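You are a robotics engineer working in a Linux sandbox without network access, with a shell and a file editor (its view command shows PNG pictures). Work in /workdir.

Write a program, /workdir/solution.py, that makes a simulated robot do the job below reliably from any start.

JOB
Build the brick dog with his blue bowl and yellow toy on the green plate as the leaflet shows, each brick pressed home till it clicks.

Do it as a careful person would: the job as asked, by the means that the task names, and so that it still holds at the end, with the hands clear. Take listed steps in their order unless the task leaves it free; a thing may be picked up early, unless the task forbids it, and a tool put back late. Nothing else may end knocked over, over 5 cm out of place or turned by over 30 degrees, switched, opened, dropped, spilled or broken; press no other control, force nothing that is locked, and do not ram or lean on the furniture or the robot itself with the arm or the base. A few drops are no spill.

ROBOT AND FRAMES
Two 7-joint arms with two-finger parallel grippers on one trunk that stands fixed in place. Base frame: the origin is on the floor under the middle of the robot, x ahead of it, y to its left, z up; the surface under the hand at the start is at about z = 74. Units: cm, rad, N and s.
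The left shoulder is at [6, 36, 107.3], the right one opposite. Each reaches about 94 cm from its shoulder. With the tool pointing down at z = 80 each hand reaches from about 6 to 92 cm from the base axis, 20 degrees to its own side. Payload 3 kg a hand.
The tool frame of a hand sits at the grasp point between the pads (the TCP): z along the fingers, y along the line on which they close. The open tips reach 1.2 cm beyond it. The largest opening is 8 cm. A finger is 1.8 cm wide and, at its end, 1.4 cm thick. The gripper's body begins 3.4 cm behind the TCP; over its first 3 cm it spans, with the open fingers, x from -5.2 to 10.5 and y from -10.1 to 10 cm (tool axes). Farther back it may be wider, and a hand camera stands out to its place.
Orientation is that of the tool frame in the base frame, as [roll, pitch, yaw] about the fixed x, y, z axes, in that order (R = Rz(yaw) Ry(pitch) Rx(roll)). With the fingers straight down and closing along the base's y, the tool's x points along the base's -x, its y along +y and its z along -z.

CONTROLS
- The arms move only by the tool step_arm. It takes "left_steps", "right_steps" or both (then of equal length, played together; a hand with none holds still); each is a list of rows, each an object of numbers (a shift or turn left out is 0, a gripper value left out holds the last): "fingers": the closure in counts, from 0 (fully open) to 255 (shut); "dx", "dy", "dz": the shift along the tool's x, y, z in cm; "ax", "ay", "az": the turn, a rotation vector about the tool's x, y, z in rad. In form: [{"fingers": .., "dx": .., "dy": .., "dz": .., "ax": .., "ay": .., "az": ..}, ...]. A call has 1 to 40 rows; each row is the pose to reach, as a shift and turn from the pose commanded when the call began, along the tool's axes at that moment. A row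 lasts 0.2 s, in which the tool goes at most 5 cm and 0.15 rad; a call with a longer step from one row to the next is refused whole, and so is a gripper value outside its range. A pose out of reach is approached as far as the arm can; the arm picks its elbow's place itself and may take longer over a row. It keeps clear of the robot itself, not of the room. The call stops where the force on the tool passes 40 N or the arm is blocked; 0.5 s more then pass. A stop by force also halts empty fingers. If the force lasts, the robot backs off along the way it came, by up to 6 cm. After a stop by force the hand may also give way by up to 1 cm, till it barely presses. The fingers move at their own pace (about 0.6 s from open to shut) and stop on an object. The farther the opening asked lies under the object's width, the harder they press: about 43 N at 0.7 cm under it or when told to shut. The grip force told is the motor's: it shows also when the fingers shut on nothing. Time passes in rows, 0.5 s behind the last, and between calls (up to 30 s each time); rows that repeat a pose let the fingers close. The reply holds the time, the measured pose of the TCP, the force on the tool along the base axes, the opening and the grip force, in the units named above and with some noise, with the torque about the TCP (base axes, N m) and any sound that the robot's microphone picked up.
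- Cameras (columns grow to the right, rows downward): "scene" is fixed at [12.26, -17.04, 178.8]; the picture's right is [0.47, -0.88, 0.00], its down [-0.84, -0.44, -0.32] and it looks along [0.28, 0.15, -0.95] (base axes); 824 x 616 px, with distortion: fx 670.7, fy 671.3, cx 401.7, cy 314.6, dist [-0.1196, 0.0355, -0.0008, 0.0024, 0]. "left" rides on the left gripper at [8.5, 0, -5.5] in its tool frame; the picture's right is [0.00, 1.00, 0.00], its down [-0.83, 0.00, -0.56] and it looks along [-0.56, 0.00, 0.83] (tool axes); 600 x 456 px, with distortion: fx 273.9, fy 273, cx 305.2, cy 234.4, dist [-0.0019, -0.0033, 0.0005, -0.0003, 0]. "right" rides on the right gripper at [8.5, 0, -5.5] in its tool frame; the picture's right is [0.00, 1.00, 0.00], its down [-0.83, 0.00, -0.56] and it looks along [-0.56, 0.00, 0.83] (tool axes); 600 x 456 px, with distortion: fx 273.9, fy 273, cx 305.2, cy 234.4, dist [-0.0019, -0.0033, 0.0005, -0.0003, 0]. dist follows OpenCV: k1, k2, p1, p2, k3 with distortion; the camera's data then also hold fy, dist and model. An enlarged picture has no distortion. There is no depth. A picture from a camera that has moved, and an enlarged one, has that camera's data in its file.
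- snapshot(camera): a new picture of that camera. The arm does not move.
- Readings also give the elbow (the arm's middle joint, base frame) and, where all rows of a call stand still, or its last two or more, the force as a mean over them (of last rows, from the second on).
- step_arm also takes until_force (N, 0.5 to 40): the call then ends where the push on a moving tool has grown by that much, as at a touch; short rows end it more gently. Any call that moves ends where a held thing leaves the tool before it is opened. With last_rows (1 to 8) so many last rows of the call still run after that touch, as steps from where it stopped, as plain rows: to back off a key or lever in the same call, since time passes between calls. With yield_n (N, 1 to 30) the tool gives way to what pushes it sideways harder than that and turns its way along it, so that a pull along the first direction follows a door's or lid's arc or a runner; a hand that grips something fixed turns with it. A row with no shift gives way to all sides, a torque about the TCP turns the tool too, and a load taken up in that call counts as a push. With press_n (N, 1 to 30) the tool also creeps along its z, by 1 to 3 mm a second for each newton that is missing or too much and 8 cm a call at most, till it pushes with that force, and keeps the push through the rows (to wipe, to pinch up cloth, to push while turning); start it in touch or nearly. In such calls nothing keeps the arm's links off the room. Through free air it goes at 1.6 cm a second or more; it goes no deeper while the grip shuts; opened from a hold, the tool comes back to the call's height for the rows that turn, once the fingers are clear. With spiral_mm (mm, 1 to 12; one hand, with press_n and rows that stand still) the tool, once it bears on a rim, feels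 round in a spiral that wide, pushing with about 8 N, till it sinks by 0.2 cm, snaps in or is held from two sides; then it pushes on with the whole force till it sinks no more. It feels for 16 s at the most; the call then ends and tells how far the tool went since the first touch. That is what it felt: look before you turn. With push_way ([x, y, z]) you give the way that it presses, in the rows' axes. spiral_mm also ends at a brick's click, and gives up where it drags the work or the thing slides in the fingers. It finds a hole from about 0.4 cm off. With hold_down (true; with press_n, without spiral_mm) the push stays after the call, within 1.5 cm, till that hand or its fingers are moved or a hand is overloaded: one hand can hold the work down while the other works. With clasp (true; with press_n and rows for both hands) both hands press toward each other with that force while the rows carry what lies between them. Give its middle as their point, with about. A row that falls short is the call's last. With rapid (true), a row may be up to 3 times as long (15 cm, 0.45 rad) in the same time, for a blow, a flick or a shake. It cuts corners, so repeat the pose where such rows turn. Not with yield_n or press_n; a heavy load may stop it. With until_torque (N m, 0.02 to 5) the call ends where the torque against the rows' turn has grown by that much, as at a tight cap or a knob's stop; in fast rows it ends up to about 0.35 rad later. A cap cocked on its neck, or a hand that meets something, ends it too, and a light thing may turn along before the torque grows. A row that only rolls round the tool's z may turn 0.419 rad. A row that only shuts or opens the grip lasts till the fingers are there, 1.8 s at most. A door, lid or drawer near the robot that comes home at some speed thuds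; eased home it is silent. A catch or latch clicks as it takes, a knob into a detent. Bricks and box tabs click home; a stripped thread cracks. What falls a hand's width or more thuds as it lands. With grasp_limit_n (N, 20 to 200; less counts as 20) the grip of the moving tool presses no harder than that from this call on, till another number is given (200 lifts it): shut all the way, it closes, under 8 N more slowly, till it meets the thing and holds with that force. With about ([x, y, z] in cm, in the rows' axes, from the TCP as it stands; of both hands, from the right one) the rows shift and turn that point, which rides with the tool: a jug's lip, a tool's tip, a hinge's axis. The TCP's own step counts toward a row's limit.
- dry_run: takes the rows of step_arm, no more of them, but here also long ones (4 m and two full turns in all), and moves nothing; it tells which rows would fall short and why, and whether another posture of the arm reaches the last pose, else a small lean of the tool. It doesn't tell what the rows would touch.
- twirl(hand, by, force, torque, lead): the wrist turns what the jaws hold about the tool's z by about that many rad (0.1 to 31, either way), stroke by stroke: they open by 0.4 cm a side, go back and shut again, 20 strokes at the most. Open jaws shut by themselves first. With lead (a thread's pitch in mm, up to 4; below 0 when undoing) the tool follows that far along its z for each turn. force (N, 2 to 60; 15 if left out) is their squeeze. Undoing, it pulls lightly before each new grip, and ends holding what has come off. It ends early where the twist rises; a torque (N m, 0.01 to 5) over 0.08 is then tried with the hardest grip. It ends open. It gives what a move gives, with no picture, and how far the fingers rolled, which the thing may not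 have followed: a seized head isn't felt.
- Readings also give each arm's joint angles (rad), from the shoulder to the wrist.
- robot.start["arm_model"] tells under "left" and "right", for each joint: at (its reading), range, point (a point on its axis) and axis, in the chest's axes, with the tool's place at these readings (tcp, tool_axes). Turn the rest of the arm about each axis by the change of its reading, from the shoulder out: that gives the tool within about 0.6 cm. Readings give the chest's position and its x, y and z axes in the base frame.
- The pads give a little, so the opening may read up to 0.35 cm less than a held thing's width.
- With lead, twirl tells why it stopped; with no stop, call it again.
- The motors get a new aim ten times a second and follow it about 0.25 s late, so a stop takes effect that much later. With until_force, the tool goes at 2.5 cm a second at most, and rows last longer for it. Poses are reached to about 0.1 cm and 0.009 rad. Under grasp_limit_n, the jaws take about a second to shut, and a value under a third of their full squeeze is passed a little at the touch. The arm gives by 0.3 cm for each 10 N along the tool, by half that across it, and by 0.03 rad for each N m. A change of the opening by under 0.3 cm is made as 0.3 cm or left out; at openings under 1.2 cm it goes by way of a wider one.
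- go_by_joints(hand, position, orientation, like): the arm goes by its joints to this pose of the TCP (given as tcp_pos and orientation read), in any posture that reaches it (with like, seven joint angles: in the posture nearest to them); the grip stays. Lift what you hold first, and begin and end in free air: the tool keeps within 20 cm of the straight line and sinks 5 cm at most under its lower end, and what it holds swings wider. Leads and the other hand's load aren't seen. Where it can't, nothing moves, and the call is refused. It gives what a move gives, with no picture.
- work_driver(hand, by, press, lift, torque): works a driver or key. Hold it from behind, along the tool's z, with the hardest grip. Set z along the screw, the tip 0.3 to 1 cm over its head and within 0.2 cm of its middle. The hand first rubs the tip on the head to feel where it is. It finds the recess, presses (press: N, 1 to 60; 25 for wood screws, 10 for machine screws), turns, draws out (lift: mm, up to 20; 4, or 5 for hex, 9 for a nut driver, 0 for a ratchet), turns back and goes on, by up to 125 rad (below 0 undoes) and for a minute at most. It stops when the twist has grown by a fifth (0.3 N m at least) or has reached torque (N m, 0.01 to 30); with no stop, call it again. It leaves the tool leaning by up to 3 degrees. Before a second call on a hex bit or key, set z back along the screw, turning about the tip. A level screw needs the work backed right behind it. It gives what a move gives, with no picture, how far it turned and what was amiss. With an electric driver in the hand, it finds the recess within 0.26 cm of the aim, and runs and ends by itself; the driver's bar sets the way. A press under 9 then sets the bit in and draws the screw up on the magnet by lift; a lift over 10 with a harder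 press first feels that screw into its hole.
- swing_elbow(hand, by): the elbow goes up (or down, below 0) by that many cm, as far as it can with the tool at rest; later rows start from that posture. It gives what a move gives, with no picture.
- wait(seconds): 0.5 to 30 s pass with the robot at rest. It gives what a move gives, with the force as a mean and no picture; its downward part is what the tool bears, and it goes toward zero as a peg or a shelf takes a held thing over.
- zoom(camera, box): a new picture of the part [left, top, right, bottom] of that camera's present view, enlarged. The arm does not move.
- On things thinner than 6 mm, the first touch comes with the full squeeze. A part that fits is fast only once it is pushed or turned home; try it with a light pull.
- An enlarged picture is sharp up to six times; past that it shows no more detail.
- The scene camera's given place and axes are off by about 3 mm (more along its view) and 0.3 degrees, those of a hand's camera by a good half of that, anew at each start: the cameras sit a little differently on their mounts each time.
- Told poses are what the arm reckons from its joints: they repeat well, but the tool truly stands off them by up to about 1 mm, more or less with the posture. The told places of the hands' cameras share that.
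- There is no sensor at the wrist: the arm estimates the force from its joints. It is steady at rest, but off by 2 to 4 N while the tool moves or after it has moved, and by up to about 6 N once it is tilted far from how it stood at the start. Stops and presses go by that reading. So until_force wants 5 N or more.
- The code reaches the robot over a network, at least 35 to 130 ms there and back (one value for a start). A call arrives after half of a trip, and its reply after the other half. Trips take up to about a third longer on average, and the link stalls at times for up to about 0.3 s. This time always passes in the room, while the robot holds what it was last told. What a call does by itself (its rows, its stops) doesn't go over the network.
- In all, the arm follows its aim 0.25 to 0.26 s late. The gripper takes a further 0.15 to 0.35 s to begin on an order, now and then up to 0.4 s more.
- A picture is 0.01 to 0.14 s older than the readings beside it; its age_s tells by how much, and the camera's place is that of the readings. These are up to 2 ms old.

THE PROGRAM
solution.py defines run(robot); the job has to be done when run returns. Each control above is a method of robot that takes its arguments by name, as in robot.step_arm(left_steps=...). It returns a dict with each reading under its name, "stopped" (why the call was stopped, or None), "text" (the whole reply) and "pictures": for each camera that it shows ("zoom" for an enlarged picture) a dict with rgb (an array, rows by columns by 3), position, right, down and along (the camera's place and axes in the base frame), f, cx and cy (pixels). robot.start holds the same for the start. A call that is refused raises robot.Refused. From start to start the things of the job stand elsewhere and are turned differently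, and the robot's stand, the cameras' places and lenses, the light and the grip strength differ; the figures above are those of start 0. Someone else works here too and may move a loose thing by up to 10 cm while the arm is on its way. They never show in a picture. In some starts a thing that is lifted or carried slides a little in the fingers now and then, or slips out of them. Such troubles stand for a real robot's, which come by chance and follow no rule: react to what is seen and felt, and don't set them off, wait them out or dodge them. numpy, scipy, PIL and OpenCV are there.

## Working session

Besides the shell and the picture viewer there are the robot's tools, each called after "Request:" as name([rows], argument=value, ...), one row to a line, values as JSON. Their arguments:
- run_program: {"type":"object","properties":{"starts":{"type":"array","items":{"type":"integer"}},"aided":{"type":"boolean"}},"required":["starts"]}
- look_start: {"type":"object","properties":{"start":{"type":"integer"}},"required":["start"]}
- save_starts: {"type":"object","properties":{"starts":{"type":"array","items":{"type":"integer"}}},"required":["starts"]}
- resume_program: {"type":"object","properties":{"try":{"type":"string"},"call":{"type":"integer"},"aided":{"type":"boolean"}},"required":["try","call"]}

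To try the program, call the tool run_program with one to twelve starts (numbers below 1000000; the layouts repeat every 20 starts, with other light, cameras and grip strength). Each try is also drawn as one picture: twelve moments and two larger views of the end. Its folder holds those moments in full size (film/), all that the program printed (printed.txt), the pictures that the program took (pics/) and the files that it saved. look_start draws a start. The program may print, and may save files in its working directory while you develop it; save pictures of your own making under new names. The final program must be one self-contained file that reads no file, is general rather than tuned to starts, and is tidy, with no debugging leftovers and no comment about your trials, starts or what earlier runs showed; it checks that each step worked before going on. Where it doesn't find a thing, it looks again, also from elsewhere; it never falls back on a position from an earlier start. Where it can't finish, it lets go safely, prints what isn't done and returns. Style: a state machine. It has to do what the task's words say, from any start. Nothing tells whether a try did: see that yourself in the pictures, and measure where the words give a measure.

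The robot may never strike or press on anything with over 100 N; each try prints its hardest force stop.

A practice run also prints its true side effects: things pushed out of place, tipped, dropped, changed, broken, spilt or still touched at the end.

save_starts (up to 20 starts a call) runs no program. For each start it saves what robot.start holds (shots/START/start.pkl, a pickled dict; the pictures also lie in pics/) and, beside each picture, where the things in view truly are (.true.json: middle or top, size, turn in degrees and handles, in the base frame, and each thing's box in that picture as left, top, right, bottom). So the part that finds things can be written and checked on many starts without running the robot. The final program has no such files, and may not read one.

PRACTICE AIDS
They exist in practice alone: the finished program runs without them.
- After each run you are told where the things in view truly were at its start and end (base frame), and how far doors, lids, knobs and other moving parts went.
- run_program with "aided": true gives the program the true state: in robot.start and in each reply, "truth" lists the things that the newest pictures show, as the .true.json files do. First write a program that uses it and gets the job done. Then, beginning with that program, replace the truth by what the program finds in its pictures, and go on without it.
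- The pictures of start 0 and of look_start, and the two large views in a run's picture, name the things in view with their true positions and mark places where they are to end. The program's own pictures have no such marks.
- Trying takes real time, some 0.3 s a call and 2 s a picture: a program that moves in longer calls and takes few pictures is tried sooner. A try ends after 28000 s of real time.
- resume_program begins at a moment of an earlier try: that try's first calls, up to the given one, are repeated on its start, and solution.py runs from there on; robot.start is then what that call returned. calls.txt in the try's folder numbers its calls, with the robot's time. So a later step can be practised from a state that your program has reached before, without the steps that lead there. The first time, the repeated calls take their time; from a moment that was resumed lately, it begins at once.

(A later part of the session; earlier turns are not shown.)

```bash
cd /workdir; cat src/f_room.py src/g_arm.py
```

```text
# ---------------------------------------------------------------- what stands where

class Room:
    """The table, the leaflet, the model and the loose things, as last seen."""

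    def __init__(self):
        self.table = self.leaflet = self.model = None
        self.built = 0
        self.things = []

    def block_surroundings(self, view):
        """Masks out all that is off the table or behind the leaflet."""
        view.blocked |= 1 - view.silhouette_ahead(np.c_[self.table, np.full(len(self.table), TABLE)])
        if self.leaflet is not None:
            view.blocked |= view.silhouette_ahead(apply(self.leaflet, LEAFLET), 2)

    def inset(self, place):
        """How far the place lies inside the table's edge."""
        return cv2.pointPolygonTest(self.table, (float(place[0]), float(place[1])), True)

    def surplus(self, kind):
        """How many more loose parts of that kind are known than the model still needs."""
        return sum(thing.kind == kind for thing in self.things) - sum(step.kind == kind for step in STEPS[self.built:])

    def on_model(self, thing):
        """Whether any of the thing lies over the green plate."""
        places = apply(inverse(self.model), np.r_[thing.outline, [thing.centre]])[:, :2]
        return bool((np.abs(places) < size_of(BASE.kind)[:2] / 2 - 0.25).all(1).any())

    def model_mask(self, tints):
        grow = 2 * int(0.2 * tints.view.scale_at(self.model[:3, 3])) + 3
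        model = paint_model(tints.view, self.model, self.built) >= 0
        return cv2.dilate(np.uint8(model), np.ones((grow, grow), np.uint8)) > 0

    def unexplained(self, tints):
        """Forgets the things that the view shows to be gone; gives the patches that no known thing accounts for."""
        view = tints.view
        model = self.model_mask(tints)
        explained = model.copy()
        for thing in list(self.things):
            pixels = view.project(thing.outline)
            in_view = view.shows(pixels).mean()
            if in_view == 0 or view.depths(thing.outline).min() < 2:
                continue
            shown = (view.silhouette(thing.outline) > 0) & (view.blocked == 0) & ~model
            scale = view.scale_at(thing.centre)
            filled = tints.filled[shown].mean() if shown.sum() > 1.5 * scale ** 2 else 1.0
            if in_view == 1 and (filled < 0.7 or thing.kind is None) or in_view > 0.5 and filled < 0.25:
                self.things.remove(thing)
            else:
                explained |= view.silhouette(thing.outline, int(0.45 * scale) + 1) > 0
        return list(tints.blobs(~explained))

    def read(self, tints, wanted):
        """Takes note of the things on the table in the patches that reach into the mask, and gives them."""
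        view, model, found = tints.view, self.model_mask(tints), []
        patches = [(patch, scale, view.shows_whole(patch)) for patch, scale in tints.blobs(~model)]
        blocked, view.blocked = view.blocked, view.blocked | model
        while patches:
            patch, scale, whole = patches.pop()
            if not (patch & wanted).any():
                continue
            part = recognise(tints, patch, whole)
            found.append(part or lump_of(view, patch))
            if part:
                rest = patch & (view.silhouette(part.outline, int(0.15 * scale) + 1) == 0)
                patches += [(piece, scale, whole) for piece, _ in tints.blobs(rest) if tints.shady[piece].mean() < 0.5]
        view.blocked = blocked
        return [thing for thing in found if self.add(thing)]

    def fallen(self, tints, kind, wanted, ignored=()):
        """The part of that kind that lies anyhow, on the model or off it, where it reaches into the mask; or None."""
        view, colour = tints.view, COLOUR_NAMES.index(kind.colour)
        owners, misses = paint_model(view, self.model, self.built), colour_distances(tints.tints)
        to_model = np.take_along_axis(misses, np.intp(STEP_COLOURS[owners])[..., None], -1)[..., 0]
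        foreign = (misses[..., colour] < 0.35) & ((owners < 0) | (misses[..., colour] + 0.03 < to_model))
        for thing in self.things:
            if thing.upright and thing.score > SURE and thing not in ignored:
                foreign &= view.silhouette(thing.outline, 2) == 0
        relief = Relief(self, view.eye, self.built, [*ignored, *(thing for thing in self.things if thing.kind is None)])
        parts = [recognise_fallen(tints, patch, kind, relief.floors(view.eye, view.on_level(pixels_of(patch).mean(0), TABLE)))
                 for patch, _ in tints.blobs(foreign, 1.0) if (patch & wanted).any()]
        return best_of(filter(None, parts), LIKELY)

    def add(self, thing):
        """A part takes the place of what was thought to lie there; a lump does not push out a part."""
        near = [other for other in self.things if np.linalg.norm((other.centre - thing.centre)[:2]) < 1.6]
        if thing.kind is None and any(other.kind for other in near):
            return False
        thing.inspected = any(other.inspected for other in near)
        self.things = [other for other in self.things if other not in near] + [thing]
        return True


class Relief:
    """The height of everything on the table round some places."""

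    CELL, BORDER = 0.2, 22.0

    def __init__(self, room, places, built, ignored=()):
        places = np.atleast_2d(places)[:, :2]
        self.origin = places.min(0) - self.BORDER
        self.size = np.int32((np.ptp(places, axis=0) + 2 * self.BORDER) / self.CELL)
        self.heights = np.zeros(self.size, np.float32)
        self.grown = {}
        solids = [thing.outline for thing in room.things if thing not in ignored]
        if built is not None:
            solids += [apply(room.model, corners_of(low, high + [0, 0, STUD_HEIGHT]))
                       for low, high in model_shape(built).boxes]
        for solid in sorted(solids, key=lambda points: points[:, 2].max()):
            hull = cv2.convexHull(np.float32((solid[:, 1::-1] - self.origin[::-1]) / self.CELL))
            cv2.fillConvexPoly(self.heights, np.int32(np.round(hull * 8)), solid[:, 2].max() - TABLE, shift=3)
        if room.leaflet is not None:
            x, y = (self.origin[axis] - room.leaflet[axis, 3] + np.arange(self.size[axis]) * self.CELL for axis in (0, 1))
            back, side = (np.add.outer(x * room.leaflet[0, axis], y * room.leaflet[1, axis]) for axis in (0, 1))
            depth, half, top = LEAFLET.max(0)
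            paper = np.clip(back * LEAFLET_SLOPE, 0, top) * (back < depth + 1) * (np.abs(side) < half + 1)
            self.heights = np.maximum(self.heights, np.float32(paper))

    def gaps(self, points, margin):
        """How far each point lies over whatever is within the margin of it."""
        if margin not in self.grown:
            size = 2 * round(margin / self.CELL) + 1
            wide = cv2.dilate(self.heights, cv2.getStructuringElement(cv2.MORPH_ELLIPSE, (size, size)))
            self.grown[margin] = TABLE + wide + 0.5 * margin * (wide > 0)
        cells = np.clip(np.int32(np.round((points[..., :2] - self.origin) / self.CELL)), 0, self.size - 1)
        return points[..., 2] - self.grown[margin][cells[..., 0], cells[..., 1]]

    def floors(self, eye, spot):
        """The heights that a part can lie on if it shows in front of that spot of the table."""
        ray = np.linspace(spot, eye, 150)
        gaps = self.gaps(ray, 0.2)
        seen = np.arange(len(ray)) > np.flatnonzero(gaps < 0).max(initial=-1)
        levels = (ray[:, 2] - gaps)[seen & (gaps < 2.2)]
        return [levels[np.round(levels / 1.5) == band].mean() for band in np.unique(np.round(levels / 1.5))]

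    def crowding(self, points):
        """A cost for how near the points come to anything; infinite where they would touch."""
        for margin, cost in ((1.2, 0.0), (0.8, 0.5), (0.4, 2.0), (0.2, 6.0)):
            if self.gaps(points, margin).min() > 0:
                return cost
        return np.inf


# ---------------------------------------------------------------- the arms

SHOULDERS = {"left": np.array([6.0, 36.0]), "right": np.array([6.0, -36.0])}
WRIST_MIDDLE = {"left": -0.8, "right": 0.8}
WRIST_RANGE, WRIST_HEIGHT = 2.7, 20.7
ROW_SHIFT, ROW_TURN = 3.8, 0.135
# The arm's stiffness in N/cm times its reach in cm, and how far it swerves outward for each cm that it gives.
STIFFNESS, SWERVE = 1120.0, 0.25
TOUCH = 9.0


class LoadLost(Exception):
    """The part is no longer in the fingers."""


def line(start, goal, step=ROW_SHIFT):
    """The poses of a straight move, one for each row."""
    change = offset(start, goal)
    count = int(np.ceil(max(np.linalg.norm(change[:3]) / step, np.linalg.norm(change[3:]) / ROW_TURN, 1e-6)))
    return [moved(start, change * (index + 1) / count) for index in range(count)]


class Arm:
    """One arm with its gripper and its camera."""

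    def __init__(self, robot, side):
        self.robot, self.side, self.shoulder = robot, side, SHOULDERS[side]
        self.reply = robot.start
        # The pose last commanded, which rows count from, and the variance of what is known of its position.
        self.aim, self.doubt = self.tool, 0.05 ** 2
        self.load = self.table_tint = None
        self.sounds = ""
        picture = robot.start["pictures"][side]
        self.mount = inverse(self.tool) @ camera_pose(picture)
        self.lens = View(picture, self.mount)

    @property
    def tool(self):
        turn = Rotation.from_euler("xyz", self.reply[f"{self.side}_orientation"]).as_rotvec()
        return pose_of(self.reply[f"{self.side}_tcp_pos"], turn)

    @property
    def opening(self):
        return self.reply[f"{self.side}_opening"]

    def height_over(self, pose):
        return self.tool[2, 3] - pose[2, 3]

    def points(self):
        """Points all over the hand and what it holds, in the tool's frame."""
        points = hand_points(self.opening)
        if self.load:
            points = np.r_[points, apply(self.load.pose, box_points(*box_of(self.load.kind)))]
        return points

    # ---- reach

    def bearing(self, place):
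        return np.arctan2(place[..., 1] - self.shoulder[1], place[..., 0] - self.shoulder[0])

    def wrist_turn(self, tool):
        """How far the last joint stands from the middle of its range."""
        return wrap(heading_of(tool) - self.bearing(tool[:3, 3] - WRIST_HEIGHT * tool[:3, 2]) - WRIST_MIDDLE[self.side])

    def strain(self, tool):
        """A cost for how near the pose lies to the arm's limits; infinite beyond them."""
        radius = np.linalg.norm((tool[:3, 3] - WRIST_HEIGHT * tool[:3, 2])[:2] - self.shoulder)
        turn = abs(self.wrist_turn(tool))
        if not 25.5 < radius < 79 or turn > WRIST_RANGE:
            return np.inf
        cramped = max(0, 36 - radius) * max(0, abs(wrap(self.wrist_turn(tool) + WRIST_MIDDLE[self.side])) - 2.0)
        return max(0, 29 - radius) + 0.5 * max(0, radius - 68) + 3 * max(0, turn - 2.3) + 0.4 * cramped

    def reaches(self, poses):
        return "fall short" not in self.robot.dry_run(**{f"{self.side}_steps": self._rows(poses)})["text"]

    # ---- moves

    def _rows(self, poses, opening=None):
        rows = [dict(zip(("dx", "dy", "dz", "ax", "ay", "az"), map(float, offset(self.aim, pose)))) for pose in poses]
        if opening is not None:
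            for row in rows:
                row["fingers"] = round(255 * (1 - opening / 8))
        return rows

    def play(self, poses, opening=None, pushing=False, **options):
        """Goes through the poses, one to a row. Tells whether it got to the last."""
        for first in range(0, len(poses), 20):
            part = poses[first:first + 20]
            self.reply = self.robot.step_arm(**{f"{self.side}_steps": self._rows(part, opening)}, **options)
            self.sounds += str(self.reply.get("heard") or "")
            self.doubt += (0.003 * distance(self.aim, part[-1])) ** 2 + 0.008 ** 2
            self.aim = part[-1]
            error = offset(self.aim, self.tool)
            astray = not pushing and (np.linalg.norm(error[:3]) > 0.8 or np.linalg.norm(error[3:]) > 0.05)
            failed = self.reply["stopped"] or astray
            if failed:
                self.aim, self.doubt = self.tool, 0.05 ** 2
            if self.load and opening is None:
                self._check_grip()
            if failed:
                return False
            if not pushing:
                gain = self.doubt / (self.doubt + 0.03 ** 2)
                self.aim = moved(self.aim, error * np.repeat((gain, 0.2), 3))
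                self.doubt *= 1 - gain
        return True

    def _check_grip(self):
        if "left the tool" in str(self.reply["stopped"]) and self.opening > 0.5:
            self.reply = self.robot.wait(seconds=1.0)
        if self.opening <= 0.5:
            kind, self.load = self.load.kind, None
            raise LoadLost(kind)

    def go(self, goal, step=ROW_SHIFT, opening=None):
        return self.play(line(self.aim, goal, step) + [goal], opening)

    def feel(self, goal, step=0.45):
        """Goes straight to the goal, slowly, and stops at a touch."""
        return self.play(line(self.aim, goal, step), until_force=TOUCH)

    def circle_lightly(self, home):
        """Rests the load on the studs and moves it round a little, so that it finds its way onto them."""
        self.play([raised(home, height) for height in (0.5, 0.25, 0.25)], pushing=True)
        light = raised(home, self.height_over(home) - 0.1)
        ring = [shifted(light, 0.14 * spoke) for spoke in circle(8)]
        self.play(ring + ring[:1] + [light] * 2, pushing=True)

    def bear_down(self, home, force, height):
        """Pushes straight down with about that force, from a touch so high over the pose."""
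        outward = home[:2, 3] - self.shoulder
        reach = np.linalg.norm(outward)
        first, last = self.aim[2, 3] - home[2, 3], height - force * reach / STIFFNESS
        poses = [shifted(home, (*(-SWERVE * max(0, min(height, 0.35) - level) * outward / reach), level))
                 for level in np.linspace(first, last, int(abs(first - last) / 0.2) + 2)[1:]]
        self.play(poses + poses[-1:], pushing=True)

    def set_fingers(self, opening):
        self.play([self.aim], opening)

    def travel(self, goal, room, opening=None):
        """Goes to the goal over whatever is in the way."""
        routes = [self._route(goal, room, bow) for bow in ((0, 9, 18) if room.leaflet is not None else (0,))]
        return self.play(min(routes, key=len), opening)

    def _route(self, goal, room, bow):
        """The rows of a way that bows away from the leaflet by so much and rises as far as it has to."""
        start = self.aim
        shares = np.linspace(0, 1, 48)
        places = start[:2, 3] + np.outer(shares, goal[:2, 3] - start[:2, 3])
        if bow:
            places -= bow * np.outer(np.minimum(1, 4 * np.minimum(shares, 1 - shares)), room.leaflet[:2, 0])
            shares = np.clip(2 * shares - 0.5, 0, 1)
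        radii = np.linalg.norm(places - self.shoulder, axis=1, keepdims=True)
        places = self.shoulder + (places - self.shoulder) * np.maximum(1, min(31, radii[0, 0], radii[-1, 0]) / radii)
        bearings = self.bearing(places)
        turn = wrap(heading_of(goal) - bearings[-1] - WRIST_MIDDLE[self.side])
        turn -= wrap(heading_of(start) - bearings[0] - WRIST_MIDDLE[self.side])
        headings = heading_of(start) + bearings - bearings[0] + shares * turn
        first, last = (pose_of(turn=(0, 0, -heading_of(pose))) @ shifted(pose, -pose[:3, 3]) for pose in (start, goal))
        poses = [flat_pose(*place, 0, heading) @ moved(first, share * offset(first, last))
                 for place, heading, share in zip(places, headings, shares)]
        relief, points = Relief(room, places, room.built if room.model is not None else None), self.points()
        needed = np.array([1.2 - relief.gaps(apply(pose, points), 1.6).min() for pose in poses])
        needed = np.maximum(needed, min(start[2, 3], goal[2, 3]))
        needed[0], needed[-1] = max(needed[0], start[2, 3]), max(needed[-1], goal[2, 3])
        lengths = np.array([max(distance(a, b) / ROW_SHIFT, np.linalg.norm(offset(a, b)[3:]) / ROW_TURN)
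                            for a, b in zip(poses, poses[1:])])
        marks = np.r_[0, np.cumsum(lengths)]
        heights = (needed - 0.6 * ROW_SHIFT * np.abs(marks[:, None] - marks)).max(1)
        poses = [raised(pose, height) for pose, height in zip(poses, heights)]
        rows = line(start, poses[0]) + [poses[0]] if heights[0] > start[2, 3] + 0.5 else []
        for mark in np.linspace(0, marks[-1], int(np.ceil(marks[-1] + 1e-6)) + 1)[1:]:
            index = min(np.searchsorted(marks, mark, "right") - 1, len(lengths) - 1)
            share = (mark - marks[index]) / max(lengths[index], 1e-9)
            pose = moved(poses[index], share * offset(poses[index], poses[index + 1]))
            rows += line(rows[-1] if rows else start, pose, 4.8)
        return rows + ([poses[-1]] + line(poses[-1], goal) if heights[-1] > goal[2, 3] + 0.01 else []) + [goal]

    # ---- pictures

    def view(self, points=None):
        """A new picture, enlarged round the points if any are given."""
        if points is None:
            picture = self.robot.snapshot(camera=self.side)["pictures"][self.side]
        else:
            picture = self.robot.zoom(camera=self.side, box=self._box_round(points))["pictures"]["zoom"]
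        view = View(picture, self.tool @ self.mount)
        view.tool = self.tool
        return view

    def view_of_load(self):
        """An enlarged picture of the load and of what lies round it."""
        part = apply(self.tool, self.load.outline)
        return self.view(np.concatenate([part + shift for shift in 1.5 * circle(4)]))

    def _box_round(self, points):
        self.lens.pose = self.tool @ self.mount
        size = self.lens.size
        pixels = np.clip(self.lens.project(points), 0, size)
        low, high = pixels.min(0), pixels.max(0)
        half = size / 2 * np.clip(((high - low + 30) / size).max(), 0.2, 1)
        middle = np.clip((low + high) / 2, half, size - half)
        return [int(round(value)) for value in (*(middle - half), *(middle + half))]

    def block_hand(self, view):
        """Masks out the hand and what it holds."""
        for box in finger_boxes(self.opening):
            view.block(apply(view.tool, box))
        if self.load:
            view.block(apply(view.tool, self.load.outline), int(0.15 * view.scale_at(view.tool[:3, 3])) + 1)
        return view

    def learn_camera(self, view, seen, true):
        """Where a thing is seen off its true pose, the camera sits off its told place: this takes out half of that."""
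        before = self.mount
        self.mount = moved(before, 0.5 * offset(view.pose, true @ inverse(seen) @ view.pose))
        view.pose = view.tool @ self.mount
        if self.load:
            self.load = self.load._replace(pose=self.mount @ inverse(before) @ self.load.pose)
```

```bash
cd /workdir; cat src/h_plan.py; sed -n 1,250p src/i_job.py
```

```text
# ---------------------------------------------------------------- choosing grasps and places

# A way to take a thing: the tool's pose, the opening beforehand, and how the part will then sit in the hand.
Grasp = namedtuple("Grasp", "cost arm tool opening load")
DETOUR = 10.0
HOVER = 7.0
RELEASE = 0.9


def grip(kind, pose, closing, skew=0.0, lean=0.0, slide=0.0, shy=0.0):
    """The tool's pose for taking a part with the pads closing along that direction.

    slide: how far from the part's middle; shy: the share of the part's height by which the fingers stay back.
    """
    turn = flat_pose(0, 0, 0, np.arctan2(-closing[0], closing[1]) + skew) @ pose_of(turn=(np.arcsin(closing[2]), 0, 0))
    lengthwise = max(pose[:3, :3].T, key=lambda axis: abs(axis @ turn[:3, 0]))
    centre = apply(pose, (0, 0, kind.height / 2)) + slide * lengthwise
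    floor = apply(pose, corners_of(*box_of(kind)))[:, 2].min()
    back = max(0.9, FINGERTIP + (floor + 0.14 + 0.9 * abs(np.sin(lean)) - centre[2]) / np.cos(lean))
    return shifted(turn @ hand_pose((0, 0, 0), 0, lean), centre) @ pose_of((0, 0, -back - shy * kind.height))


def grips(kind, pose, variety):
    """Ways to hold a part, each with a cost, the tool's pose and the load.

    variety: 0 for straight across the dog alone; 1 for askew, leaning, by an end or crosswise too; 2 for all there is.
    """
    end = (kind.along - 2) * PITCH / 2
    skews = (0,) if kind.along > 3 else (0, -0.3, 0.3, -0.55, 0.55, -0.78, 0.78)[:(1, 5, 7)[variety]]
    leans = (0, 0.3, -0.25, 0.55, *LEANS)[:(1, 4, 6)[variety]]
    slides = (0, -end / 2, end / 2, -end, end)[:(1, 5, 5)[variety]] if kind.along > 3 else (0, -0.7, 0.7)[:(1, 1, 3)[variety]]
    shies = (0, 0.2, 0.4)[:(1, 1, 3)[variety]]
    square = kind.along == kind.across
    for axis, sign in product((1, 0, 2) if variety or square else (1,), (1, -1)):
        closing = sign * pose[:3, axis]
        if abs(closing[2]) < 0.5 and size_of(kind)[axis] < 7:
            part = pose @ flat_pose(0, 0, 0, np.pi / 2) if square and axis == 0 else pose
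            for skew, lean, slide, shy in product(skews, leans, slides if axis or kind.along < 4 else (0,), shies):
                tool = grip(kind, pose, closing, skew, lean, slide, shy)
                load = Load(kind, inverse(tool) @ part)
                detours = 0 if load.ready else 1 + 0.6 * load.tilt_left if load.rights_itself else 2 if load.upside_down else 4
                if load.outline[:, 2].min() > -3.0:
                    yield DETOUR * detours + 14 * abs(skew) + 8 * abs(lean) + 0.3 * abs(slide) + 8 * shy, tool, load


def grasps(room, arms, thing, built, variety, refused=lambda arm, tool: False):
    """The best few ways for these arms to take a part from among the other things."""
    pose = levelled(thing.pose) if thing.upright else thing.pose
    relief = Relief(room, pose[:3, 3], built, [thing])
    found = []
    for cost, tool, load in sorted(grips(thing.kind, pose, variety), key=lambda way: way[0]):
        if len(found) > 7 and cost > found[7].cost:
            break
        strains = [np.inf if refused(arm, tool) else arm.strain(tool) for arm in arms]
        if min(strains) < np.inf:
            crowding, opening = min((relief.crowding(apply(tool, hand_points(load.width + spare))) + more, load.width + spare)
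                                    for spare, more in ((1.6, 0), (0.8, 0.7)) if load.width + spare <= 8.05 or more)
            found += [Grasp(cost + crowding + strain, arm, tool, opening, load)
                      for arm, strain in zip(arms, strains) if crowding + strain < np.inf and opening <= 8]
            found.sort(key=lambda grasp: grasp.cost)
    return found[:8]


def squared_up(pose):
    """A part's pose in the tool's frame once the pads have turned it to lie flat against them."""
    axis = max(pose[:3, :3].T, key=lambda axis: abs(axis[1]))
    turn = np.cross(axis * np.sign(axis[1]), [0, 1, 0])
    sine = max(np.linalg.norm(turn), 1e-9)
    return pose_of(turn=turn * np.arcsin(sine) / sine) @ pose


def seat_pose(model, step, quarter):
    return model @ flat_pose(*seat_of(step), quarter * np.pi / 2)


def seatings(room, arm, load):
    """The ways to set the load on the next step's seat, the best first: each a cost and the part's quarter turns."""
    step = STEPS[room.built]
    relief = Relief(room, room.model[:3, 3], None)
    beside_dog = seat_of(step)[1] != 0
    found = []
    for quarter in range(4) if beside_dog else (0, 2):
        tool = seat_pose(room.model, step, quarter) @ inverse(load.pose)
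        camera = apply(inverse(room.model), apply(tool, (6, 0, 0)))
        off_plate = np.maximum(np.abs(camera[:2]) - size_of(BASE.kind)[:2] / 2, 0).sum()
        cost = relief.crowding(apply(tool, hand_points(2 * PITCH + RELEASE))) + arm.strain(tool) + 0.3 * off_plate
        if cost < np.inf:
            found.append((cost + 0.1 * abs(arm.wrist_turn(tool) - arm.wrist_turn(arm.aim)), quarter))
    return sorted(found)


def sidestep(count):
    """The way, in the model's axes, that leads from that step's seat away from a neighbour that touches it."""
    step = STEPS[count]
    for other in STEPS[:count]:
        if other.row == step.row and other.level + other.kind.height > step.level + 0.1:
            if other.column + other.kind.along == step.column:
                return np.array([1.0, 0, 0])
            if other.column == step.column + step.kind.along:
                return np.array([-1.0, 0, 0])
    return np.zeros(3)


def free_spot(room, arm, taker, refused):
    """A tool pose in which the arm can set its load down so that the taker gets at it at any time, or None."""
    load, resting = arm.load, arm.load.resting()
    (x0, y0), (x1, y1) = room.table.min(0), room.table.max(0)
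    places = [np.array([x, y]) for x in np.arange(x0, x1, 3.0) for y in np.arange(y0, y1, 3.0)]
    radius = np.linalg.norm(size_of(load.kind)[:2]) / 2
    places = [place for place in places if room.inset(place) > radius + 4
              and 33 < np.linalg.norm(place - taker.shoulder) < 68 and 31 < np.linalg.norm(place - arm.shoulder) < 70]
    if not places:
        return None
    places.sort(key=lambda place: np.linalg.norm(place - arm.aim[:2, 3]) + 0.5 * np.linalg.norm(place - room.model[:2, 3]))
    relief = Relief(room, np.array(places), len(STEPS))
    for tolerated, place, heading in product((0.0, 1.0, 4.0), places, np.arange(8) * np.pi / 4):
        tool = flat_pose(*place, TABLE, heading) @ resting
        if arm.strain(tool) > tolerated or relief.gaps(apply(tool, load.outline), 2.4).min() < -0.01 or refused(arm, tool):
            continue
        part = levelled(tool @ load.pose)
        again = min(relief.crowding(apply(next_, hand_points(4.8))) + taker.strain(next_)
                    for next_ in (grip(load.kind, part, sign * part[:3, 1]) for sign in (1, -1)))
        if again + relief.crowding(apply(tool, hand_points(min(8.0, arm.opening + 1.6)))) <= tolerated:
            return tool
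    return None


# Where the hands meet to pass a part, and how far apart they start.
MEETING, APART = np.array([44.0, 0.0, 102.0]), 7.0


def hanging(arm, tool):
    """The pose, pointing down, from which the arm tips its hand up to point across at the other one."""
    side = np.sign(arm.shoulder[1])
    return shifted(pose_of(turn=(side * np.pi / 2, 0, 0)) @ shifted(tool, -tool[:3, 3]), MEETING + [0, side * 19, -2])


def handovers(giver, taker):
    """Ways to pass an upside-down load, the best first: the giver's pose and the taker's grasp from the other side."""
    kind, found = giver.load.kind, []
    givers_hand = KDTree(apply(inverse(giver.load.pose), hand_points(min(8.0, giver.opening + 1.6))))
    across = pose_of(turn=(-np.sign(giver.shoulder[1]) * np.pi / 2, 0, 0))
    for cost, held, load in grips(kind, np.eye(4), 1):
        if cost < DETOUR + 1.5 and all(givers_hand.query(apply(held, hand_points(load.width + spare)))[0].min() > 0.45
                                       for spare in (0, 1.6)):
            for heading in np.arange(16) * np.pi / 8:
                give = shifted(across @ hand_pose((0, 0, 0), heading), MEETING)
                take = give @ giver.load.pose @ held
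                turns = [abs(arm.wrist_turn(hanging(arm, tool))) for arm, tool in ((giver, give), (taker, take))]
                if max(turns) < WRIST_RANGE:
                    found.append((give, Grasp(cost + max(turns), taker, take, min(8.0, load.width + 1.6), load)))
    return sorted(found, key=lambda way: way[1].cost)


# ---------------------------------------------------------------- the job

class State(Enum):
    SURVEY = auto()
    CHOOSE = auto()
    SEARCH = auto()
    RECOVER = auto()
    SCAN = auto()
    APPROACH = auto()
    GRASP = auto()
    CARRY = auto()
    HAND_OVER = auto()
    SET_DOWN = auto()
    ALIGN = auto()
    PRESS = auto()
    RESEAT = auto()
    FIRM_UP = auto()
    VERIFY = auto()
    FINISH = auto()
    GIVE_UP = auto()
    DONE = auto()


class SceneChanged(Exception):
    """The plate or the leaflet is not where it was."""


# Where the left hand surveys the table from, as x, y, z and heading; the right hand stands opposite.
OUTER_VIEWS = ((36, 54, 108, 0.0), (42, 50, 110, -0.5), (34, 58, 106, 0.3))
INNER_VIEWS = ((36, 18, 108, 0.0), (41, 22, 112, 0.3), (33, 24, 106, -0.35))
PATIENCE = 70
HARDEST = 33.0
# How far, along the camera's way, the tries to press a part home stand off the measured seat.
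DITHER = (0.0, 0.0, 0.09, -0.09)


class Job:
    def __init__(self, robot):
        self.robot = robot
        self.arms = [Arm(robot, side) for side in SHOULDERS]
        self.room = Room()
        self.arm = self.thing = self.grasp_plan = self.quarter = None
        # The kind of part that has fallen, the tool poses that did not work out, and the steps to press on again.
        self.lost, self.refused, self.loose = None, [], []
        self.tries = Counter()
        self.trouble = ""

    def run(self):
        state = State.SURVEY
        while state is not State.DONE:
            self.tries["states"] += 1
            if self.tries["states"] == PATIENCE:
                state = self.fail("too many tries")
            state = self.attend(state)

    def attend(self, state):
        try:
            return getattr(self, state.name.lower())()
        except SceneChanged:
            return State.SURVEY
        except LoadLost as loss:
            self.lost = loss.args[0]
            print(f"The {name_of(self.lost)} has slipped out of the fingers.")
            return State.RECOVER
        except self.robot.Refused as refusal:
            return State.DONE if state is State.GIVE_UP else self.fail(f"a call was refused: {refusal}")

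    def fail(self, trouble):
        self.trouble = trouble
        return State.GIVE_UP

    @property
    def step(self):
        return STEPS[self.room.built]

    # ---- looking

    def tints(self, arm, points=None):
        view = arm.block_hand(arm.view(points))
        self.room.block_surroundings(view)
        return Tints(view, arm.table_tint)

    def look(self, arm, kind=None):
        """Brings the map up to date with all that the hand's camera shows."""
        tints = self.tints(arm)
        agreement, area = colour_agreement(tints, self.room.model, self.room.built)
        if area > 40 and agreement < 0.7:
            self.follow_model(arm, tints)
        for patch, scale in self.room.unexplained(tints):
            lump = lump_of(tints.view, patch)
            if patch.sum() > 150 * scale ** 2 or self.room.inset(lump.centre) < 1.0:
                continue
            if tints.view.shows_whole(patch):
                self.examine(arm, lump, kind)
            else:
                self.room.add(lump)

    def examine(self, arm, thing, kind=None):
        """What an enlarged picture shows in the thing's place. A part of the given kind is looked for in any tilt."""
        room = self.room
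        tints = self.tints(arm, np.concatenate([thing.outline + shift for shift in 1.8 * circle(4)]))
        wanted = tints.view.silhouette(thing.outline) > 0
        found = room.read(tints, wanted)
        there = best_of([part for part in found if np.linalg.norm((part.centre - thing.centre)[:2]) < 2.5], 0)
        if kind and not (there and there.upright and there.score > 0.7 and not room.on_model(there)):
            fallen = room.fallen(tints, kind, wanted, [thing, there])
            if fallen and (there is None or fallen.score > there.score + 0.04):
                room.things = [other for other in room.things if other not in (thing, there)]
                room.add(fallen)
                return [fallen]
        return found

    def follow_model(self, arm, tints):
        """Finds the model anew in the hand's present view, enlarged if it is far off."""
        room = self.room
        outline = model_shape(room.built).outline
        fit = find_model(tints, room.built, room.model)
        if fit is not None and tints.view.scale_at(fit.pose[:3, 3]) < 11:
            tints = self.tints(arm, apply(fit.pose, outline * 1.15))
            fit = find_model(tints, room.built)
        if fit is None:
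            raise SceneChanged
        if distance(fit.pose, room.model) > 1 and tints.view.shows(tints.view.project(apply(fit.pose, outline))).mean() < 0.55:
            raise SceneChanged
        room.model = fit.pose

    def measure_load(self, view=None):
        """Finds out how the part sits in the fingers. Tells whether the picture shows that plainly."""
        arm = self.arm
        view = view or arm.view(apply(arm.tool, np.r_[arm.load.outline, arm.load.outline + [0, 0, 0.8]]))
        fit = fit_load(view, arm.load)
        if fit.support > 0.5:
            arm.load = arm.load._replace(pose=inverse(view.tool) @ fit.pose)
        if fit.support > 0.75 and arm.load.ready:
            arm.learn_camera(view, fit.pose, shifted(fit.pose, -arm.load.pose[1, 3] * view.tool[:3, 1]))
        return fit.support > 0.5

    def sight(self):
        """Measures the part and the model in the same pictures. Tells whether both are where they were thought."""
        arm, room = self.arm, self.room
        close = arm.view_of_load()
        if not self.measure_load(close) or not arm.load.ready:
            return False
        fit = fit_model([arm.block_hand(view) for view in (close, arm.view())], room.built, room.model, 0.2)
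        if fit.support < 0.3 or distance(fit.pose, room.model) > 0.45:
            return False
        room.model = fit.pose
        return True

    # ---- moving

    def lookout(self, arm, views, round_=0):
        x, y, z, heading = views[round_ % len(views)]
        side = np.sign(arm.shoulder[1])
        return hand_pose((x, side * y, z), side * heading)

    def hover(self, arm, tool, opening=None):
        """Takes the hand to that pose, or as far over it as it takes to be clear of everything."""
        points = hand_points(opening) if opening else arm.points()
        lack = -Relief(self.room, tool[:3, 3], self.room.built).gaps(apply(tool, points), 1.2).min()
        return arm.travel(raised(tool, max(0, lack + 0.5)), self.room, opening)

    def is_refused(self, arm, tool):
        return any(arm is other and np.abs(offset(pose, tool) * np.repeat((0.1, 1), 3)).max() < 0.12
                   for other, pose in self.refused)

    def take_over(self, arm):
        """Gives the table to one arm; the other waits at its side."""
        for other in self.arms:
            if other is not arm and distance(other.aim, self.lookout(other, OUTER_VIEWS)) > 1:
                other.travel(self.lookout(other, OUTER_VIEWS), self.room)
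        self.arm = arm

    def let_go(self, spare):
        arm = self.arm
        arm.set_fingers(min(8.0, arm.opening + 0.13 + spare))
        arm.load = None

    def lift_off(self):
        """Lifts the load off the model. Where it has caught on the studs and takes them along, it is set back."""
        arm, room, start = self.arm, self.room, self.arm.aim
        underside = (arm.tool @ arm.load.pose)[:3, 3]
        arm.go(raised(start, 0.8), 0.3)
        caught = has_risen(arm.block_hand(arm.view_of_load()), room.model, room.built, underside, 0.8)
        arm.go(raised(start, 0 if caught else 4.0), 0.3 if caught else 1.4)
        return not caught

    # ---- states

    def survey(self):
        """Finds the table, the leaflet, the plate and the loose parts from four places."""
        room, round_ = self.room, self.tries["survey"]
        self.tries["survey"] += 1
        if round_ > 4:
            return self.fail("the green plate is not to be found")
        all_tints = []
        for views in (OUTER_VIEWS, INNER_VIEWS):
            for arm in sorted(self.arms, key=lambda arm: arm is not self.arm):
                arm.travel(self.lookout(arm, views, round_), room)
            for arm in self.arms:
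                all_tints.append(Tints(arm.block_hand(arm.view())))
                arm.table_tint = all_tints[-1].table_tint
        plan = Plan(all_tints)
        room.table, leaflet = plan.table(), plan.leaflet()
        room.leaflet = room.leaflet if leaflet is None else leaflet
        for tints in all_tints:
            room.block_surroundings(tints.view)
        tints = max((Tints(tints.view) for tints in all_tints), key=lambda tints: tints.of("green").sum())
        fit = find_model(tints, room.built)
        if fit is None or room.leaflet is None and round_ < 2:
            return State.SURVEY
        room.model = fit.pose
        nearest = min(self.arms, key=lambda arm: distance(arm.aim, room.model))
        self.follow_model(nearest, self.tints(nearest))
        for arm in self.arms:
            self.look(arm)
        for arm in self.arms:
            arm.travel(self.lookout(arm, OUTER_VIEWS), room)
            self.look(arm)
        return State.CARRY if self.arm and self.arm.load else State.CHOOSE

    def choose(self):
        """Picks the part for the next step, or first one that is in the way or that the growing dog would shut in."""
        room = self.room
        if room.built == len(STEPS):
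            return State.FINISH
        wanted = [thing for thing in room.things if thing.kind == self.step.kind]
        for things in ([thing for thing in room.things if thing.kind and room.on_model(thing)], self.shut_in(), wanted):
            options = [(grasp, thing) for thing in things for grasp in [self.best_grasp(thing)] if grasp]
            if options:
                self.grasp_plan, self.thing = min(options, key=lambda option: option[0].cost + 0.02 * distance(
                    option[1].pose, room.model))
                return State.APPROACH
        return State.SEARCH

    def shut_in(self):
        """The parts that are easy to take now but will not be once the next part is on the model."""
        room = self.room
        for thing in room.things:
            later = [count for count in range(room.built + 1, len(STEPS)) if STEPS[count].kind == thing.kind]
            if thing.upright and later and thing.kind != self.step.kind and distance(thing.pose, room.model) < 22:
                now, soon, then = (min((grasp.cost for grasp in grasps(room, self.arms, thing, count, 0)), default=99)
                                   for count in (room.built, room.built + 1, later[-1]))
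                if then > 5 and soon > max(now + 1, 2.5):
                    yield thing

    def best_grasp(self, thing):
        best = None
        for variety in (0, 1, 2) if thing.upright else (2,):
            found = []
```

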